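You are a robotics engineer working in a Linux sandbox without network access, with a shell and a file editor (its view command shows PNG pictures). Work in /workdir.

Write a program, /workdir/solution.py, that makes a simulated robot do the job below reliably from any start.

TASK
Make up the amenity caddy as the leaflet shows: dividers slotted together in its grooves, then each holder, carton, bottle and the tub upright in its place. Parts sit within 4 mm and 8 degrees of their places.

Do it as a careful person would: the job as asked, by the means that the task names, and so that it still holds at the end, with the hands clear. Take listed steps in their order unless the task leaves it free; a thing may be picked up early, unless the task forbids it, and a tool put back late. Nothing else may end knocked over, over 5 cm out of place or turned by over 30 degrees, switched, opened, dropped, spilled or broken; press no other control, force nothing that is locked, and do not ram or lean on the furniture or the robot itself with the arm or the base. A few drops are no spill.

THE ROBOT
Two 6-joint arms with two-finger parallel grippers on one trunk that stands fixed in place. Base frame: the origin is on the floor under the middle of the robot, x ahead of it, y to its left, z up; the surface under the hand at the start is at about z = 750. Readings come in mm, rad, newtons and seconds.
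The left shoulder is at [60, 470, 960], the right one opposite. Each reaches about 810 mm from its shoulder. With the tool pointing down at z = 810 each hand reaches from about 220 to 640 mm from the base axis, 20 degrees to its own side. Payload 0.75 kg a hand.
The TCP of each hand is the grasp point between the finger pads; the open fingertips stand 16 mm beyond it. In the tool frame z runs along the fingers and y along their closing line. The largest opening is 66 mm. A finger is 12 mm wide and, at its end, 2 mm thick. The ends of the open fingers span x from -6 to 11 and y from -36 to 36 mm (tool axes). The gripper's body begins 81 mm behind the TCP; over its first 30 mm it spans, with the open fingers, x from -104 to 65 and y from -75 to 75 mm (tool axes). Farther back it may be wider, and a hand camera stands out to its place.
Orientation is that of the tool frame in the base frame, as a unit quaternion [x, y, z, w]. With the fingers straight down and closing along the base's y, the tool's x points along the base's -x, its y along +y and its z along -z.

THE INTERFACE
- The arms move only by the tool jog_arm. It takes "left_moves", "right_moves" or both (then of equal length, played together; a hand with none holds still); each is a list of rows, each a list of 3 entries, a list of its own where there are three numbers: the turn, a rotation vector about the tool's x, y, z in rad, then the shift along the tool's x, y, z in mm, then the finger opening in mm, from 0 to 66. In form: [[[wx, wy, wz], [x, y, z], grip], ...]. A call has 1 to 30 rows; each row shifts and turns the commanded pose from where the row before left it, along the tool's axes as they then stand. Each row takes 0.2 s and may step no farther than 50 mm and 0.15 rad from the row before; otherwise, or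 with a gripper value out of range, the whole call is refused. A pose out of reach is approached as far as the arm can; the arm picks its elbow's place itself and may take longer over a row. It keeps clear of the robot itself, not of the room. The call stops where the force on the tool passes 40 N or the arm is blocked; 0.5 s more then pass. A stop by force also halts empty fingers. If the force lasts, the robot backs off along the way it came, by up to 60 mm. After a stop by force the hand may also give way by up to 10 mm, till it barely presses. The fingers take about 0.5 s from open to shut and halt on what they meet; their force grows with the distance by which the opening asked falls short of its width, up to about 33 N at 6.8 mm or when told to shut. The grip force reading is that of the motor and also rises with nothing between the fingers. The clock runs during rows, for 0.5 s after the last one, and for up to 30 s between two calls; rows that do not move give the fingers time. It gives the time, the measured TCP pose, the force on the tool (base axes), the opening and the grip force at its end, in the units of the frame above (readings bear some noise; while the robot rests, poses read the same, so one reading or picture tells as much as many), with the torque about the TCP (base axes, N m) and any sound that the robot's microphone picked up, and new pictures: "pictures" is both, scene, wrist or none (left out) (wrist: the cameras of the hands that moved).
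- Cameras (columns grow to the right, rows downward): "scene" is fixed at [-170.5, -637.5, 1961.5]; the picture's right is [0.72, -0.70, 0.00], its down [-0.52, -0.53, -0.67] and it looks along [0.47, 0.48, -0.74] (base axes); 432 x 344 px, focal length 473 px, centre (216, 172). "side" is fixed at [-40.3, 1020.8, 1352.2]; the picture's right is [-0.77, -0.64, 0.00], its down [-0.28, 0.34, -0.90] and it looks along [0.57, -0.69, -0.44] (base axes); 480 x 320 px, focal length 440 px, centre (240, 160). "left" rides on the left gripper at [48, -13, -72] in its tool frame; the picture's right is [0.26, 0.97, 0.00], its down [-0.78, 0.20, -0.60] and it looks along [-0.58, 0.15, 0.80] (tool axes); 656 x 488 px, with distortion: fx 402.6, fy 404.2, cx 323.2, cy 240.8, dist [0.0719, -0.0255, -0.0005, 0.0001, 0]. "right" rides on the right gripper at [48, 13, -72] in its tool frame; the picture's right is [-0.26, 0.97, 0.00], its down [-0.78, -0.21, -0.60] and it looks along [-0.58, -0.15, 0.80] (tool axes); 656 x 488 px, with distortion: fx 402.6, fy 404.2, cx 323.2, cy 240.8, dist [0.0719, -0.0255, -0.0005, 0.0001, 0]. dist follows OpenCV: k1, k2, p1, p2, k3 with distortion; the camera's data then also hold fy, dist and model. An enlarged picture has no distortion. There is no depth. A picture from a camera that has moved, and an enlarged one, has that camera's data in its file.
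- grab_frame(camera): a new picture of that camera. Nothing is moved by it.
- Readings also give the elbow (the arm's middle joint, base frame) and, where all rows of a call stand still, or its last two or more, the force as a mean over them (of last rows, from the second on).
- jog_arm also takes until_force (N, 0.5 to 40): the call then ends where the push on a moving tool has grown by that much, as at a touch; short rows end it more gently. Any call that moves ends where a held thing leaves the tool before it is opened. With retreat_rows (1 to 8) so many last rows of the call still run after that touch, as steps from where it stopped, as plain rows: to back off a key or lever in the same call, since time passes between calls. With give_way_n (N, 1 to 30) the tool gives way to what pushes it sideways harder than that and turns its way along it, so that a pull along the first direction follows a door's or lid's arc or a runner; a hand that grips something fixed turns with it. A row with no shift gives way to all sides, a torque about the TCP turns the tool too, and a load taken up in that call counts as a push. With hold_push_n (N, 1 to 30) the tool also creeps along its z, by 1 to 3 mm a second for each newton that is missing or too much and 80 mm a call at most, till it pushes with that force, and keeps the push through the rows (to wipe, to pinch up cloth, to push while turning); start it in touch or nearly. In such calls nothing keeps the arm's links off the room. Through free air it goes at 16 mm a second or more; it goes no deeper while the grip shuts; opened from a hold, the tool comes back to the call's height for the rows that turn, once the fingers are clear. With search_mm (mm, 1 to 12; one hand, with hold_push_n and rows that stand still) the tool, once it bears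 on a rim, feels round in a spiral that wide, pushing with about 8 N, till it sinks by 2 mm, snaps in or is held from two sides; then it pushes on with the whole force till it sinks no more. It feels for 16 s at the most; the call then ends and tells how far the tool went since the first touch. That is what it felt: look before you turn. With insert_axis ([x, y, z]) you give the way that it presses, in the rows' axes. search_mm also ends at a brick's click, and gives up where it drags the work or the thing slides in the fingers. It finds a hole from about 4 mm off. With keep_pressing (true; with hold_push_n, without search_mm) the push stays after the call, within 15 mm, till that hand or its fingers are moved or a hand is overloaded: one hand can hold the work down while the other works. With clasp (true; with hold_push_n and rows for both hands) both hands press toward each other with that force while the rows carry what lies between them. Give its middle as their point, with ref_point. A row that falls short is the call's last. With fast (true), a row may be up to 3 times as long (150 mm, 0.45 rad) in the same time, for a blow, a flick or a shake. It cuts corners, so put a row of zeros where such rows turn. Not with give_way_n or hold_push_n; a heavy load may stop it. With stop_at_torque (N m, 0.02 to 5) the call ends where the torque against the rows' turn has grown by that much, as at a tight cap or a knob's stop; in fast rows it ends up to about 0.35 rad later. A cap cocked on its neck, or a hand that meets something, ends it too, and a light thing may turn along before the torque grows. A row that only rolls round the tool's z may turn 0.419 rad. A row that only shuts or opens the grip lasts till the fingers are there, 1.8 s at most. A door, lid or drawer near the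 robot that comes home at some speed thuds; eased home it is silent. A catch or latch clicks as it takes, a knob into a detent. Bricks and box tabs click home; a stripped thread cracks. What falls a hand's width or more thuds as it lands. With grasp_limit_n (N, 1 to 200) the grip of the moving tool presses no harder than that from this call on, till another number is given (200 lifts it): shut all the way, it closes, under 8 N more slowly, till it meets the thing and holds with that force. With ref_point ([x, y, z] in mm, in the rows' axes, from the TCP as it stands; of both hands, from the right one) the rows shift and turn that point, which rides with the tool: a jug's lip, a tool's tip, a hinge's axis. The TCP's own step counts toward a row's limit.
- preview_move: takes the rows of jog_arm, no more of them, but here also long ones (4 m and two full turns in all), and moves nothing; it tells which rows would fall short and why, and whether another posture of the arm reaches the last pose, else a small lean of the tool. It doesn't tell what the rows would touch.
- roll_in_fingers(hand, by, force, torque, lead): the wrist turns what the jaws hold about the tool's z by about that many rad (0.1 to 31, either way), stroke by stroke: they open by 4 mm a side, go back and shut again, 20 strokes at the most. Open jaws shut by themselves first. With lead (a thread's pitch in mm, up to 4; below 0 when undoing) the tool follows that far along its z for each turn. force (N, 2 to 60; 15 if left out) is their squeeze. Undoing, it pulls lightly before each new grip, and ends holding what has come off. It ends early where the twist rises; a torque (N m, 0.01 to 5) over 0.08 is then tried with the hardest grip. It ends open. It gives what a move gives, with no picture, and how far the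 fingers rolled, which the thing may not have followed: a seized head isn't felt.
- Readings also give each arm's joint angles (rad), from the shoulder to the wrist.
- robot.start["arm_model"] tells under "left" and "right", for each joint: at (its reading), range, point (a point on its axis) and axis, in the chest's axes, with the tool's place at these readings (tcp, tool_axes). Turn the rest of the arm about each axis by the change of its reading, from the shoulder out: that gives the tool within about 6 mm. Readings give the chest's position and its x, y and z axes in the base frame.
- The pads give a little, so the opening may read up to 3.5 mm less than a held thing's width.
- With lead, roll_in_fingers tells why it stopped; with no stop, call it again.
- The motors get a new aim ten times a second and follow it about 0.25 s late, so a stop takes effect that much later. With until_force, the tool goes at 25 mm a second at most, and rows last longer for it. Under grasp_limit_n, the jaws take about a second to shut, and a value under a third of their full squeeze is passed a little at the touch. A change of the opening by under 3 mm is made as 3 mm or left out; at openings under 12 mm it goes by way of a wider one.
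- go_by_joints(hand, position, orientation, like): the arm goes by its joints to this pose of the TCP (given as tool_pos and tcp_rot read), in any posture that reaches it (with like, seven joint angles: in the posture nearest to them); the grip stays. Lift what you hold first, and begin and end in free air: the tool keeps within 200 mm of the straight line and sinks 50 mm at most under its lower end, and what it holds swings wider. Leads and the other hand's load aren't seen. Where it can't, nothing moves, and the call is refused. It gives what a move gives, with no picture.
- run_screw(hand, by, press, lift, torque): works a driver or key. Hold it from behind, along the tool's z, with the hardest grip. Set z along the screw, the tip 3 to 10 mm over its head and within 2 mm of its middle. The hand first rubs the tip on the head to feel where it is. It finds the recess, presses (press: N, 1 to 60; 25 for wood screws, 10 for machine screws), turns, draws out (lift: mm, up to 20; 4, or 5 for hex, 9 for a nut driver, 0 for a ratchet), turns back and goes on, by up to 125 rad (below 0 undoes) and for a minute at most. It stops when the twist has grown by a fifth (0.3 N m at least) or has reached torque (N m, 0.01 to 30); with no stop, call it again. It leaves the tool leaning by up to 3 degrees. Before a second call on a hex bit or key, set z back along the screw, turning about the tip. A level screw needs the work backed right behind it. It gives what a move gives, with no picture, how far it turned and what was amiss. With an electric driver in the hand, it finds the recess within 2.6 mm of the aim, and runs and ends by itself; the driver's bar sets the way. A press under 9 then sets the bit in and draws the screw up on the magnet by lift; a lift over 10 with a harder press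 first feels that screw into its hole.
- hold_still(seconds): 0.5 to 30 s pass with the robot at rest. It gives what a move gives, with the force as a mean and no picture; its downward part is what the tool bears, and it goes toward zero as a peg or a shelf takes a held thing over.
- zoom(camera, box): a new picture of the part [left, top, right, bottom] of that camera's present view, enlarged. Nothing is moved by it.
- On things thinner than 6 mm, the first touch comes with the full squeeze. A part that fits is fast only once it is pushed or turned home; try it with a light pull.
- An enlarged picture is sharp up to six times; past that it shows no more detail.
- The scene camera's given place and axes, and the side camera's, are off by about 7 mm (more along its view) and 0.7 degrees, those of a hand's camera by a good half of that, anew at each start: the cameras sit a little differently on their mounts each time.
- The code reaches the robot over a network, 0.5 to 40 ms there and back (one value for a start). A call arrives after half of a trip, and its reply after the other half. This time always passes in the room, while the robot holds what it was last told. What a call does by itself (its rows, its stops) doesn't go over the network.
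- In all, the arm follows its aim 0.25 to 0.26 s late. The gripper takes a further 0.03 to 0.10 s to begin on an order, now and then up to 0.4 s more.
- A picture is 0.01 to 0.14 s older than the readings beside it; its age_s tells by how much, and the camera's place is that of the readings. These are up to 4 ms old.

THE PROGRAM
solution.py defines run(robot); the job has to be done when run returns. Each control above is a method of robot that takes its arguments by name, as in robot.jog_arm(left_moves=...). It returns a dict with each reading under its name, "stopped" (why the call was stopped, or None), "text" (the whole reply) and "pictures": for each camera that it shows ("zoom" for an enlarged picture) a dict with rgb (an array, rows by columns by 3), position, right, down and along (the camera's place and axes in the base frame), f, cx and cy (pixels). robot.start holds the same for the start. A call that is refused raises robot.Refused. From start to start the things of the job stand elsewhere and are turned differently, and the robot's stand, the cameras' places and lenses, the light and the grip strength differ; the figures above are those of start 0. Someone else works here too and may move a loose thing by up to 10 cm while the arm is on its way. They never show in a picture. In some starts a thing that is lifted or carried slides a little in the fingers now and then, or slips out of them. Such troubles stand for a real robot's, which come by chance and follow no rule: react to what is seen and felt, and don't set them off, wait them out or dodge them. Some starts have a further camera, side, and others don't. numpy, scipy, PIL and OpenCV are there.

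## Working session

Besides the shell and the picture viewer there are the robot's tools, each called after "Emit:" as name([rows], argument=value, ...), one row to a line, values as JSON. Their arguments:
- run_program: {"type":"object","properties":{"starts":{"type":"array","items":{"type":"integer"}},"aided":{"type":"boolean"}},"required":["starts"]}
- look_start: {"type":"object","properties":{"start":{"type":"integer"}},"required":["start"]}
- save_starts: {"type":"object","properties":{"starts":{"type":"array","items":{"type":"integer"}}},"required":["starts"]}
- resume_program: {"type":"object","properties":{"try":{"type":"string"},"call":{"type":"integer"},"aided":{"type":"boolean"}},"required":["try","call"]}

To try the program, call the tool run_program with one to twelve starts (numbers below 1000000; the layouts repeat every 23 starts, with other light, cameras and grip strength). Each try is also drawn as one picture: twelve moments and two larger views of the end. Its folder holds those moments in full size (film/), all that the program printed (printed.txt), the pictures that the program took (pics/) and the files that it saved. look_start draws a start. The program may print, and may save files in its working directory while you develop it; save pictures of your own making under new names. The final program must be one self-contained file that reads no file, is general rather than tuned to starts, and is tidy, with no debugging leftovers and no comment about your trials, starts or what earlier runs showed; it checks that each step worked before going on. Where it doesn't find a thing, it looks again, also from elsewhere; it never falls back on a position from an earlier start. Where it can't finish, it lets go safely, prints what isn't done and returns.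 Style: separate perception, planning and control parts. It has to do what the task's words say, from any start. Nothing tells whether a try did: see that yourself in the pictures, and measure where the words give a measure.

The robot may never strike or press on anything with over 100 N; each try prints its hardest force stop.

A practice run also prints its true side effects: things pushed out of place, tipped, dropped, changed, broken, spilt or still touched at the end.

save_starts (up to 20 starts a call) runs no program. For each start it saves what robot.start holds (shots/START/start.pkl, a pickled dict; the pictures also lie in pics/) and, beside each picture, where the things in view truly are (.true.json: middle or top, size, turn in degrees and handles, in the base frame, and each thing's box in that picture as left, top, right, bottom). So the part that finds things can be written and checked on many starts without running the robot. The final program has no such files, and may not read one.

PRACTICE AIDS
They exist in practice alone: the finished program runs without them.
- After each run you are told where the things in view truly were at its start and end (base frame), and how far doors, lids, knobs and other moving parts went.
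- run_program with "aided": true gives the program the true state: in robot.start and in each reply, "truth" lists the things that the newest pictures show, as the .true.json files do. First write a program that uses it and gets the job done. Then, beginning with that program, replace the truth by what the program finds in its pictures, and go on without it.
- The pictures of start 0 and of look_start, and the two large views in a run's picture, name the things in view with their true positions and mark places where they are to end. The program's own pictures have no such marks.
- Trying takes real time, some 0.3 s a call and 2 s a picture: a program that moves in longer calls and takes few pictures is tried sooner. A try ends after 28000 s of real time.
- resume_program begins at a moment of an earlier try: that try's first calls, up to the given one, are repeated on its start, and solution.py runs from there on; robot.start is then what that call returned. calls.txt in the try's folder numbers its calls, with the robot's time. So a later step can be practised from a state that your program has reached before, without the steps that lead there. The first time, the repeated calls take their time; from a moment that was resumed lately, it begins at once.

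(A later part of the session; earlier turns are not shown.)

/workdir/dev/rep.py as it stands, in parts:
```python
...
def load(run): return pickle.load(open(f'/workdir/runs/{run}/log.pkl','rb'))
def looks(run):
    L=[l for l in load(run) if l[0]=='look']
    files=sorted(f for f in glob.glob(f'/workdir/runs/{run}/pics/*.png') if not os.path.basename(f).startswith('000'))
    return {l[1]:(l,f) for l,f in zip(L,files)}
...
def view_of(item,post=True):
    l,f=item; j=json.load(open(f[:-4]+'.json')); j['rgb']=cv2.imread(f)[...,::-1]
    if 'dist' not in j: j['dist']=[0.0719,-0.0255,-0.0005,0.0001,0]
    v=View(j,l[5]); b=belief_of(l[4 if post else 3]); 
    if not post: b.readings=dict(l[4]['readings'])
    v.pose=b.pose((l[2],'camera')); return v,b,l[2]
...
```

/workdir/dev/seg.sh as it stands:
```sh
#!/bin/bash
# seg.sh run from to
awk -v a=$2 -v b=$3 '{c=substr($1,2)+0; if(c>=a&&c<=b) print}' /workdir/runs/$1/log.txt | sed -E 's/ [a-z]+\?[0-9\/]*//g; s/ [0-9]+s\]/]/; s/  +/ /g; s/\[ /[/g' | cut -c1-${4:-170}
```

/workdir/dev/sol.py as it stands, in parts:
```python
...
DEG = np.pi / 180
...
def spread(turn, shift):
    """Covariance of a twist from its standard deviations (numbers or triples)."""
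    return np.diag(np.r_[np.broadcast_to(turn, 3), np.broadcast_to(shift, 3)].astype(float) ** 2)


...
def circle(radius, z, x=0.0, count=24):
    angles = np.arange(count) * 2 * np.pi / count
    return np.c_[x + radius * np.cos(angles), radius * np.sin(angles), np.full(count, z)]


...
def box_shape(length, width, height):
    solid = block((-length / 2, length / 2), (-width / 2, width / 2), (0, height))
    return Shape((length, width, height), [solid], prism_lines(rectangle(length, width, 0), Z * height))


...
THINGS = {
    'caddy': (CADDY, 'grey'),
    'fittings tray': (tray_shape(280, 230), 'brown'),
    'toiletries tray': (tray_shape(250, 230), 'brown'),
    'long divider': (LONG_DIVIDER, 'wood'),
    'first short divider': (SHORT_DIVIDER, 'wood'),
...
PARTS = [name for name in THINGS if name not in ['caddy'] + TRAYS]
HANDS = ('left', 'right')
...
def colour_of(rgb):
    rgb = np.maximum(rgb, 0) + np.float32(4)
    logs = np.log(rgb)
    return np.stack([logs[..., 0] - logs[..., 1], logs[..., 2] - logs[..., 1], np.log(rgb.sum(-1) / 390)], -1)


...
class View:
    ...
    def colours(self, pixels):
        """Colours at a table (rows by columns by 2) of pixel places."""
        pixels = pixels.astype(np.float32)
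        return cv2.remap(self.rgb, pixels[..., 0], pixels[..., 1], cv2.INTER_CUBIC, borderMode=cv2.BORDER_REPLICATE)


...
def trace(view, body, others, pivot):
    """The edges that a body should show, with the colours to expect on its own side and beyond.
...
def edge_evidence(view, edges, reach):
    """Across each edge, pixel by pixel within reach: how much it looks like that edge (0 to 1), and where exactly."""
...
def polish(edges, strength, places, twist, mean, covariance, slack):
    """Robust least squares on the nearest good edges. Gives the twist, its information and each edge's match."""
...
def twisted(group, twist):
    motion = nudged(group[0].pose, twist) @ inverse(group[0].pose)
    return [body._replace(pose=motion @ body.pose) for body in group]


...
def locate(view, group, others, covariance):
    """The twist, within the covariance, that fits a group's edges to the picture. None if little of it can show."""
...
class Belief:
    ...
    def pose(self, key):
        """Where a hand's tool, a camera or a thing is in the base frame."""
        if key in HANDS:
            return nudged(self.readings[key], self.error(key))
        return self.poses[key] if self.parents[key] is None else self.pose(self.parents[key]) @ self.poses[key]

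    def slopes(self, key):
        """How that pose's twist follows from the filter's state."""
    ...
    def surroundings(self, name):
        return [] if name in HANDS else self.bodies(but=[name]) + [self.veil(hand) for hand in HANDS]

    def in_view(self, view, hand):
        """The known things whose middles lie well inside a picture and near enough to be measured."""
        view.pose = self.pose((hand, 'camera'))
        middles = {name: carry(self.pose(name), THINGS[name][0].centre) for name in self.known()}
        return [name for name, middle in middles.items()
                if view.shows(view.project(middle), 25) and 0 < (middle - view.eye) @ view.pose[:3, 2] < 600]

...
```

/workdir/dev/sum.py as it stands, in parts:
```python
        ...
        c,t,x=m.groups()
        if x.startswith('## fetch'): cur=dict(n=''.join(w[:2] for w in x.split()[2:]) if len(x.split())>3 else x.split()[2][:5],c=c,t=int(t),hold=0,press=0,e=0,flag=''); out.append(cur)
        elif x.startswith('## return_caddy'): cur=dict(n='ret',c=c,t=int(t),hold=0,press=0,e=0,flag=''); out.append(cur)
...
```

View /workdir/tmp/a.jpg

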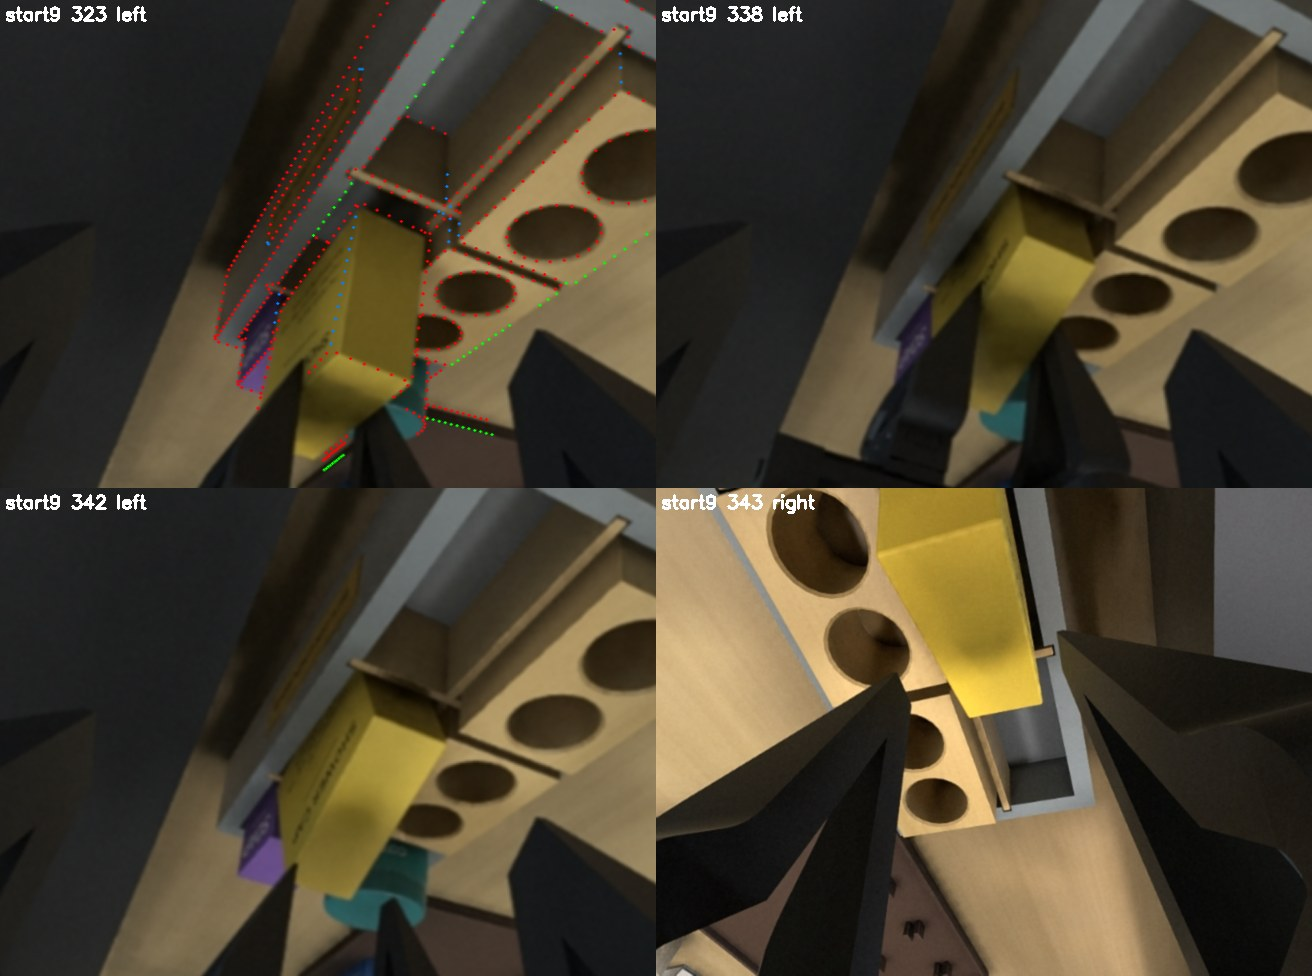

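```bash
cd /workdir; python3 -c "
import json;j=json.load(open('shots/0/pics/000_right.true.json'));print({k:v for k,v in j.items() if k!='things'});print(j['things'][0])" | cut -c1-900
cat > tmp/b1.py <<'E'
import sys; sys.path.insert(0,'dev')
from rep import *
for run in sys.argv[1:]:
  LL=looks(run); R={}
  for c in list(LL)[::2]:
    v,b,h=view_of(LL[c])
    for n in b.in_view(v,h):
        body=b.body(n); e=trace(v,body,b.surroundings(n),body.pose[:3,3])
        if e.weights.sum()<45: continue
        st,pl=edge_evidence(v,e,6); tw,inf,m=polish(e,st,pl,np.zeros(6),np.zeros(6),spread(1*DEG,3),1)
        if e.weights@np.minimum(m/.5,1)/e.weights.sum()<.75: continue
        ms=pl-(e.slopes@tw)[:,None]; k=(st*np.exp(-.5*(ms/1.2)**2)).argmax(1); y=pl[np.arange(len(k)),k]
        off=y[:,None]*e.normals+e.pixels
        li=colour_of(v.colours((off-2.5*e.normals)[None]))[0,:,2]; lo=colour_of(v.colours((off+2.5*e.normals)[None]))[0,:,2]
        A=np.c_[e.slopes,np.tanh(li-lo),np.ones(len(y))]; P=np.diag(np.r_[1/np.diag(spread(.3*DEG,1)),1,1]); w=m*(m>.3)
        x=np.linalg.solve((A.T*w)@A+P,A.T@(w*y)); res=y-A@x
        R.setdefault((h,THINGS[n][1] if n not in PARTS[:3] else 'div'),[]).append(np.r_[x[6:],np.sqrt(w@res**2/w.sum())])
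  print(run)
  for h in HANDS: print(h,' | '.join(f"{k[1]} n{len(x)} br{np.median(x,0)[0]:.2f} out{np.median(x,0)[1]:.2f} r{np.median(x,0)[2]:.2f}" for k,x in R.items() if k[0]==h and len(x)>2))
E
OMP_NUM_THREADS=1 python3 tmp/b1.py 013_start0 013_start9 013_start3
```

```text
{'time_s': 0.0}
{'name': 'amenity caddy', 'centre': [527.0, -12.0, 772.0], 'size': [252.0, 116.0, 44.0], 'yaw': -96.0, 'tilt': 0, 'foot_top_z': [750.0, 794.0], 'box': [477, 101, 662, 273]}
013_start0
left brown n8 br0.52 out0.09 r0.24 | div n17 br0.12 out-0.22 r0.24 | wood n6 br0.16 out0.21 r0.33 | grey n3 br0.35 out0.11 r0.17
right blue n3 br0.07 out-0.12 r0.24 | yellow n3 br0.32 out-0.19 r0.20 | purple n5 br0.12 out0.02 r0.20 | orange n5 br0.51 out-0.11 r0.36 | white n4 br0.26 out-0.13 r0.36 | green n3 br0.04 out-0.11 r0.30 | grey n9 br0.14 out0.10 r0.18 | brown n25 br0.42 out0.09 r0.15 | div n6 br-0.17 out0.20 r0.39 | wood n12 br0.13 out0.16 r0.39 | pink n7 br-0.02 out0.09 r0.38
013_start9
left brown n10 br0.65 out0.14 r0.18 | div n5 br0.11 out-0.14 r0.26 | wood n31 br0.11 out0.01 r0.43 | grey n22 br0.05 out0.06 r0.20 | teal n6 br0.14 out-0.06 r0.33 | blue n11 br0.10 out-0.08 r0.23
right orange n3 br-0.14 out-0.17 r0.36 | pink n3 br0.30 out-0.10 r0.41 | grey n9 br-0.12 out0.12 r0.20 | brown n13 br0.51 out0.06 r0.15 | div n43 br0.04 out-0.14 r0.23 | wood n16 br0.25 out-0.01 r0.43
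013_start3
left brown n10 br0.16 out0.08 r0.38 | div n10 br0.16 out-0.31 r0.25 | wood n5 br0.25 out0.31 r0.40
right yellow n7 br0.26 out-0.37 r0.21 | purple n5 br-0.07 out-0.29 r0.18 | orange n3 br-0.14 out-0.14 r0.32 | green n4 br-0.07 out-0.07 r0.27 | pink n3 br-0.11 out-0.17 r0.41 | grey n5 br0.03 out0.08 r0.24 | brown n9 br0.41 out0.00 r0.15 | div n5 br0.11 out0.00 r0.31 | wood n6 br0.63 out-0.13 r0.34
```

```bash
cd /workdir; OMP_NUM_THREADS=1 python3 dev/rep.py 013_start9 323:260,110,420,230 324 013_start0 86:200,60,440,240 87
```

```text
(no output)
```

View /workdir/tmp/a.jpg

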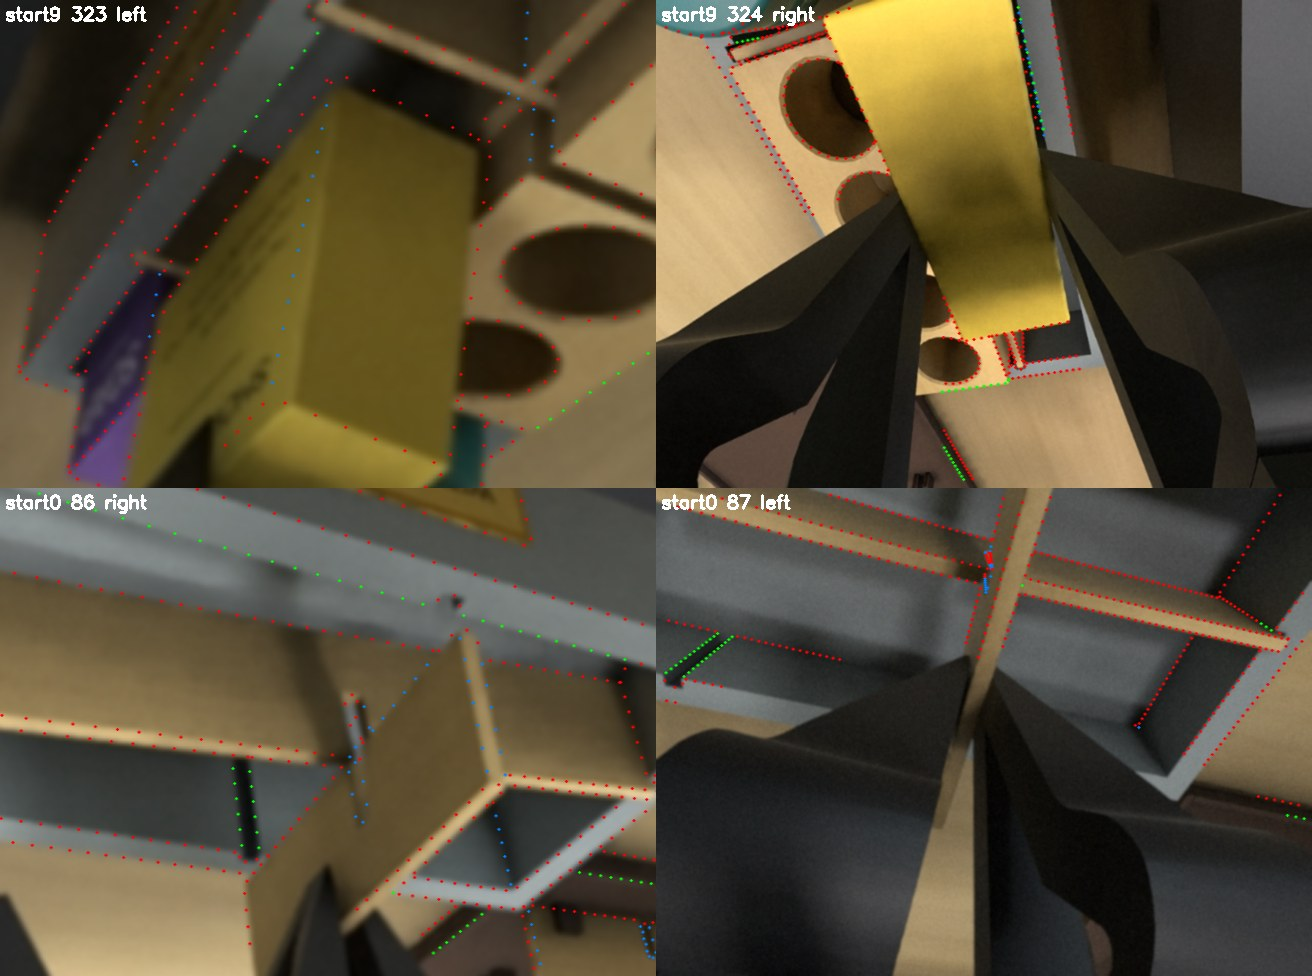

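```bash
cd /workdir; cat > tmp/d1.py <<'E'
import sys; sys.path.insert(0,'dev')
from rep import *
# d1.py run call name x0,y0,x1,y1 : refit with wide prior, show per-edge match
run,c,n=sys.argv[1],int(sys.argv[2]),sys.argv[3]; box=list(map(int,sys.argv[4].split(',')))
v,b,h=view_of(looks(run)[c]); ims=[]
def show(body):
    e=trace(v,body,b.surroundings(n),body.pose[:3,3]); st,pl=edge_evidence(v,e,8)
    sc=656/(box[2]-box[0]); im=cv2.resize(np.clip(v.rgb*1.5,0,255).astype('u1')[box[1]:box[3],box[0]:box[2],::-1],None,fx=sc,fy=sc,interpolation=cv2.INTER_CUBIC)
    P=lambda p: tuple(np.rint(((p-box[:2]+.5)*sc-.5)*16).astype(int))
    for i in range(len(st)):
        cv2.circle(im,P(e.pixels[i]),20,(0,0,255) if e.weights[i]>.5 else (255,128,0),-1,cv2.LINE_AA,4)
        for k in np.flatnonzero(st[i]>.08): cv2.circle(im,P(e.pixels[i]+pl[i,k]*e.normals[i]),int(70*st[i,k]**.5),(0,255,0),1,cv2.LINE_AA,4)
    ims.append(im)
body=b.body(n); show(body)
s=locate(v,[body],b.surroundings(n),spread(4*DEG,4)); print(s.quality,s.count,s.twist[:3]/DEG,s.twist[3:])
show(twisted([body],s.twist)[0]); cv2.imwrite('tmp/a.jpg',np.hstack(ims))
if len(sys.argv)>5:
    for p in sys.argv[5:]:
        x,y=map(int,p.split(',')); print(p,colour_of(v.rgb[y,x]))
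E
OMP_NUM_THREADS=1 python3 tmp/d1.py 013_start9 323 'shower cap' 260,110,420,250 320,185 350,170 330,230
```

```text
0.7672175114699062 64.399994 [-0.69  0.06 -1.01] [ 1.76 -6.   -2.41]
320,185 [ 0.12 -0.93 -0.48]
350,170 [ 0.16 -1.   -0.55]
330,230 [ 0.12 -1.   -0.84]
```

View /workdir/tmp/a.jpg

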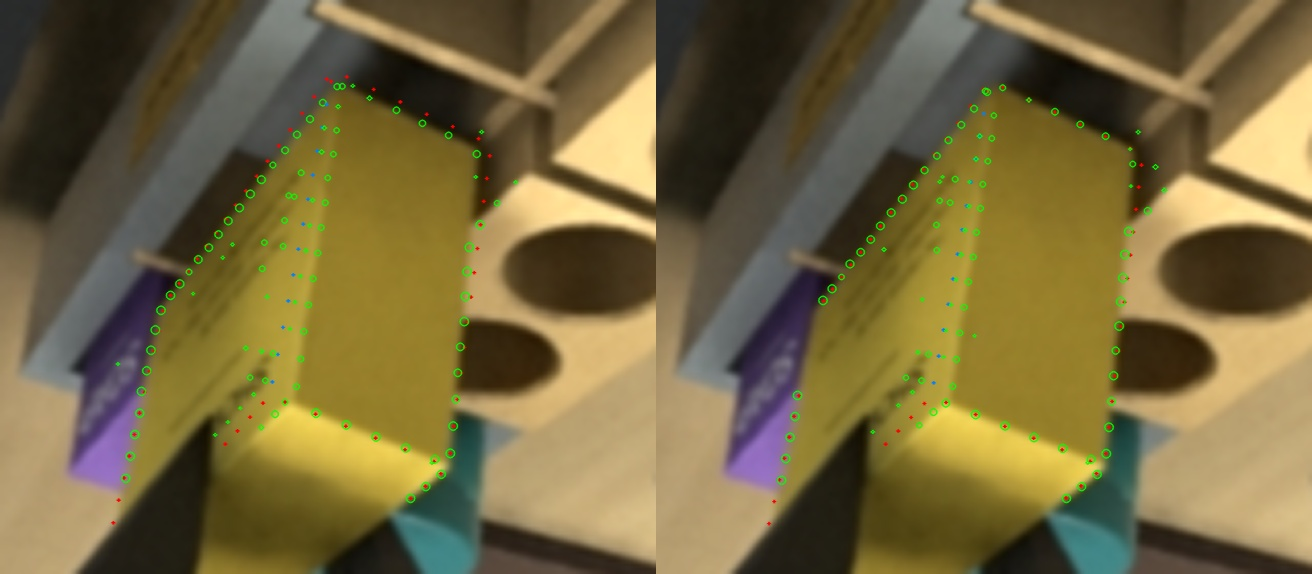

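```bash
cd /workdir; for s in 0 3 9; do grep -E "## fetch|grip . 0" runs/013_start$s/log.txt | sed -E 's/^\[[0-9]+ [0-9]+s\] +//; s/## fetch //; s/grip . 0 -> //' | tr '\n' ';'; echo; done; OMP_NUM_THREADS=1 python3 dev/rep.py 013_start9 309r 311r 321r 324r 2>&1 | tail -1;  dev/seg.sh 013_start9 307 317
```

```text
9.8 33.0;long divider;2.9 33.1;first short divider;2.9 33.2;second short divider;2.9 33.1;first holder;52.6 32.6;second holder;52.6 32.6;tub;50.4 33.2;soap;51.1 33.0;shower cap;27.9 32.9;dental kit;28.6 30.6;shampoo;29.6 33.7;conditioner;29.6 33.0;shower gel;29.2 33.0;lotion;29.2 32.4;
9.9 32.5;long divider;2.7 32.5;first short divider;2.7 32.6;second short divider;2.7 33.1;first holder;52.5 33.3;second holder;52.5 33.4;tub;50.4 32.9;soap;51.0 33.3;shower cap;26.9 32.4;26.7 32.8;26.7 32.9;26.9 33.5;
9.9 25.5;9.9 26.1;long divider;2.9 26.3;first short divider;2.9 26.3;second short divider;2.9 26.3;first holder;52.6 26.2;second holder;52.2 26.0;tub;50.5 25.9;soap;51.1 26.7;shower cap;28.7 23.7;dental kit;30.2 25.6;shampoo;28.9 25.8;conditioner;29.8 26.1;shower gel;29.8 26.3;lotion;29.3 25.5;
[307] look r caddy+98/55 soap+93/85~3 totr+95/91 lodi+98/40 seshdi+59/49 seho+89/43 tub+78/79 condi+93/35~9 lotio+81/17~5
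[307] rel soap [0.5 1.9 -0.7] tilt [0.3 0.4] yaw 0.20 sd [0.29, 0.25, 0.22]
[307] ## fetch shower cap
[307] ## take_hold shower cap
[308] mv r [422.4 -281.9 888.5] miss [-1.3 1.7 2. ] [0.6 0.1 -0.1] F [-1.9 -1.4 -2.2] 
[309] look r shca+100/57~9 caddy+88/91 condi!52/26
[310] mv r [422.1 -281.8 846.5] miss [0.8 1.1 1.3] [0.5 -0.1 -0.5] F [2. 0.3 4.2] 
[311] look r shca+100/74 caddy+77/25
[312] mv r [422.1 -281.8 844.5] miss [-0.2 0.6 0.2] [0.4 0.3 -0.1] F [0.4 0.3 3.5] 
[313] mv r [422.1 -281.8 823.5] miss [1. 1.1 0.6] [0.4 0.3 0. ] F [2.2 1.6 3.8] C
[314] mv r [422.1 -281.8 823.5] miss [2.4 0.7 2.3] [0.4 -0.2 0.1] F [6.3 2.4 -4.6] 
[315] mv r [422.1 -281.8 823.5] miss [1.3 1.1 0.7] [0.1 0. 0.1] F [0.3 -0.5 3. ] 
[316] grip r 0 -> 28.7 23.7
[317] mv r [423.2 -280.7 848. ] miss [1.3 0.8 1.2] [0.2 -0.1 0. ] F [-0.2 0.1 -6.6] 
[317] ## set_in shower cap
```

```bash
cd /workdir; cat > tmp/d2.py <<'E'
import sys; sys.path.insert(0,'dev')
from rep import *
def fitq(v,b,n,shape):
    body=b.body(n)._replace(shape=shape); s=locate(v,[body],b.surroundings(n),spread(2*DEG,4))
    body=twisted([body],s.twist)[0]; e=trace(v,body,b.surroundings(n),body.pose[:3,3]); st,pl=edge_evidence(v,e,5)
    k=(st*np.exp(-.5*(pl/2.5)**2)).argmax(1); r=np.arange(len(k)); w=st[r,k]*(e.weights>.5)*(st[r,k]>.2); y=pl[r,k]
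    return f"q{s.quality*100:.0f} r{np.sqrt(w@np.minimum(y*y,4)/w.sum()):.2f} d{np.linalg.norm(s.twist[3:]):.1f}"
for run,cs,n in(('013_start9',(309,311,320,321,323,324),'shower cap'),):
    LL=looks(run)
    for c in cs:
        v,b,h=view_of(LL[c]); print(c,h,' | '.join(f"w{w} "+fitq(v,b,n,box_shape(80,w,68)) for w in (32,31,30,29,28)))
E
OMP_NUM_THREADS=1 python3 tmp/d2.py; OMP_NUM_THREADS=1 python3 dev/rep.py 013_start9 320r:240,150,440,300 311r
```

```text
309 right w32 q100 r0.12 d0.4 | w31 q100 r0.12 d4.6 | w30 q100 r0.12 d9.8 | w29 q100 r0.14 d14.8 | w28 q100 r0.16 d19.7
311 right w32 q100 r0.20 d0.2 | w31 q100 r0.19 d4.1 | w30 q100 r0.19 d8.2 | w29 q100 r0.20 d12.1 | w28 q100 r0.19 d16.2
320 left w32 q71 r0.67 d2.2 | w31 q77 r0.48 d1.3 | w30 q78 r0.24 d3.8 | w29 q79 r0.25 d5.3 | w28 q79 r0.43 d8.4
321 right w32 q87 r0.70 d0.5 | w31 q94 r0.52 d2.0 | w30 q90 r0.51 d5.0 | w29 q94 r0.52 d8.8 | w28 q95 r0.40 d12.3
323 left w32 q78 r0.68 d6.7 | w31 q83 r0.46 d5.3 | w30 q83 r0.33 d4.3 | w29 q85 r0.38 d3.0 | w28 q79 r0.59 d2.8
324 right w32 q82 r0.51 d0.8 | w31 q81 r0.45 d2.0 | w30 q88 r0.49 d5.5 | w29 q83 r0.46 d8.8 | w28 q79 r0.51 d12.2
```

View /workdir/tmp/a.jpg

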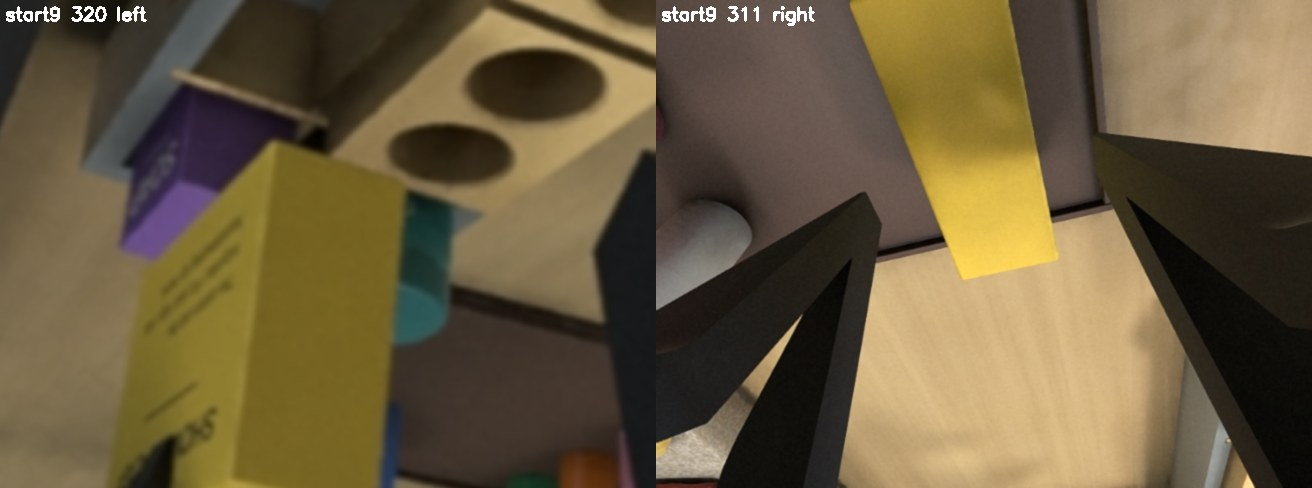

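```bash
cd /workdir; dev/seg.sh 013_start19 0 15 | grep -E "look|False"; OMP_NUM_THREADS=1 python3 dev/rep.py 013_start19 5 12
```

```text
[3] look l left+89/62~3
[3] search seshdi False
[3] search fiho False
[3] search seho False
[5] look l left+94/62 fitr+59/227~15 lodi+81/81~13 fishdi+63/81~7
[5] search fiho False
[5] search seho False
[7] look l left+81/62
[10] look r right!57/54
[10] search soap False
[10] search condi False
[12] look r right+85/54~9 totr+74/157~32 tub!2/61 deki!26/75 shca!32/57 shamp!1/52 shge!0/42 lotio!1/58
[12] search condi False
[14] look r right+86/54 caddy+86/406~11 fitr!19/104 fishdi!16/36 soap+94/35~9
```

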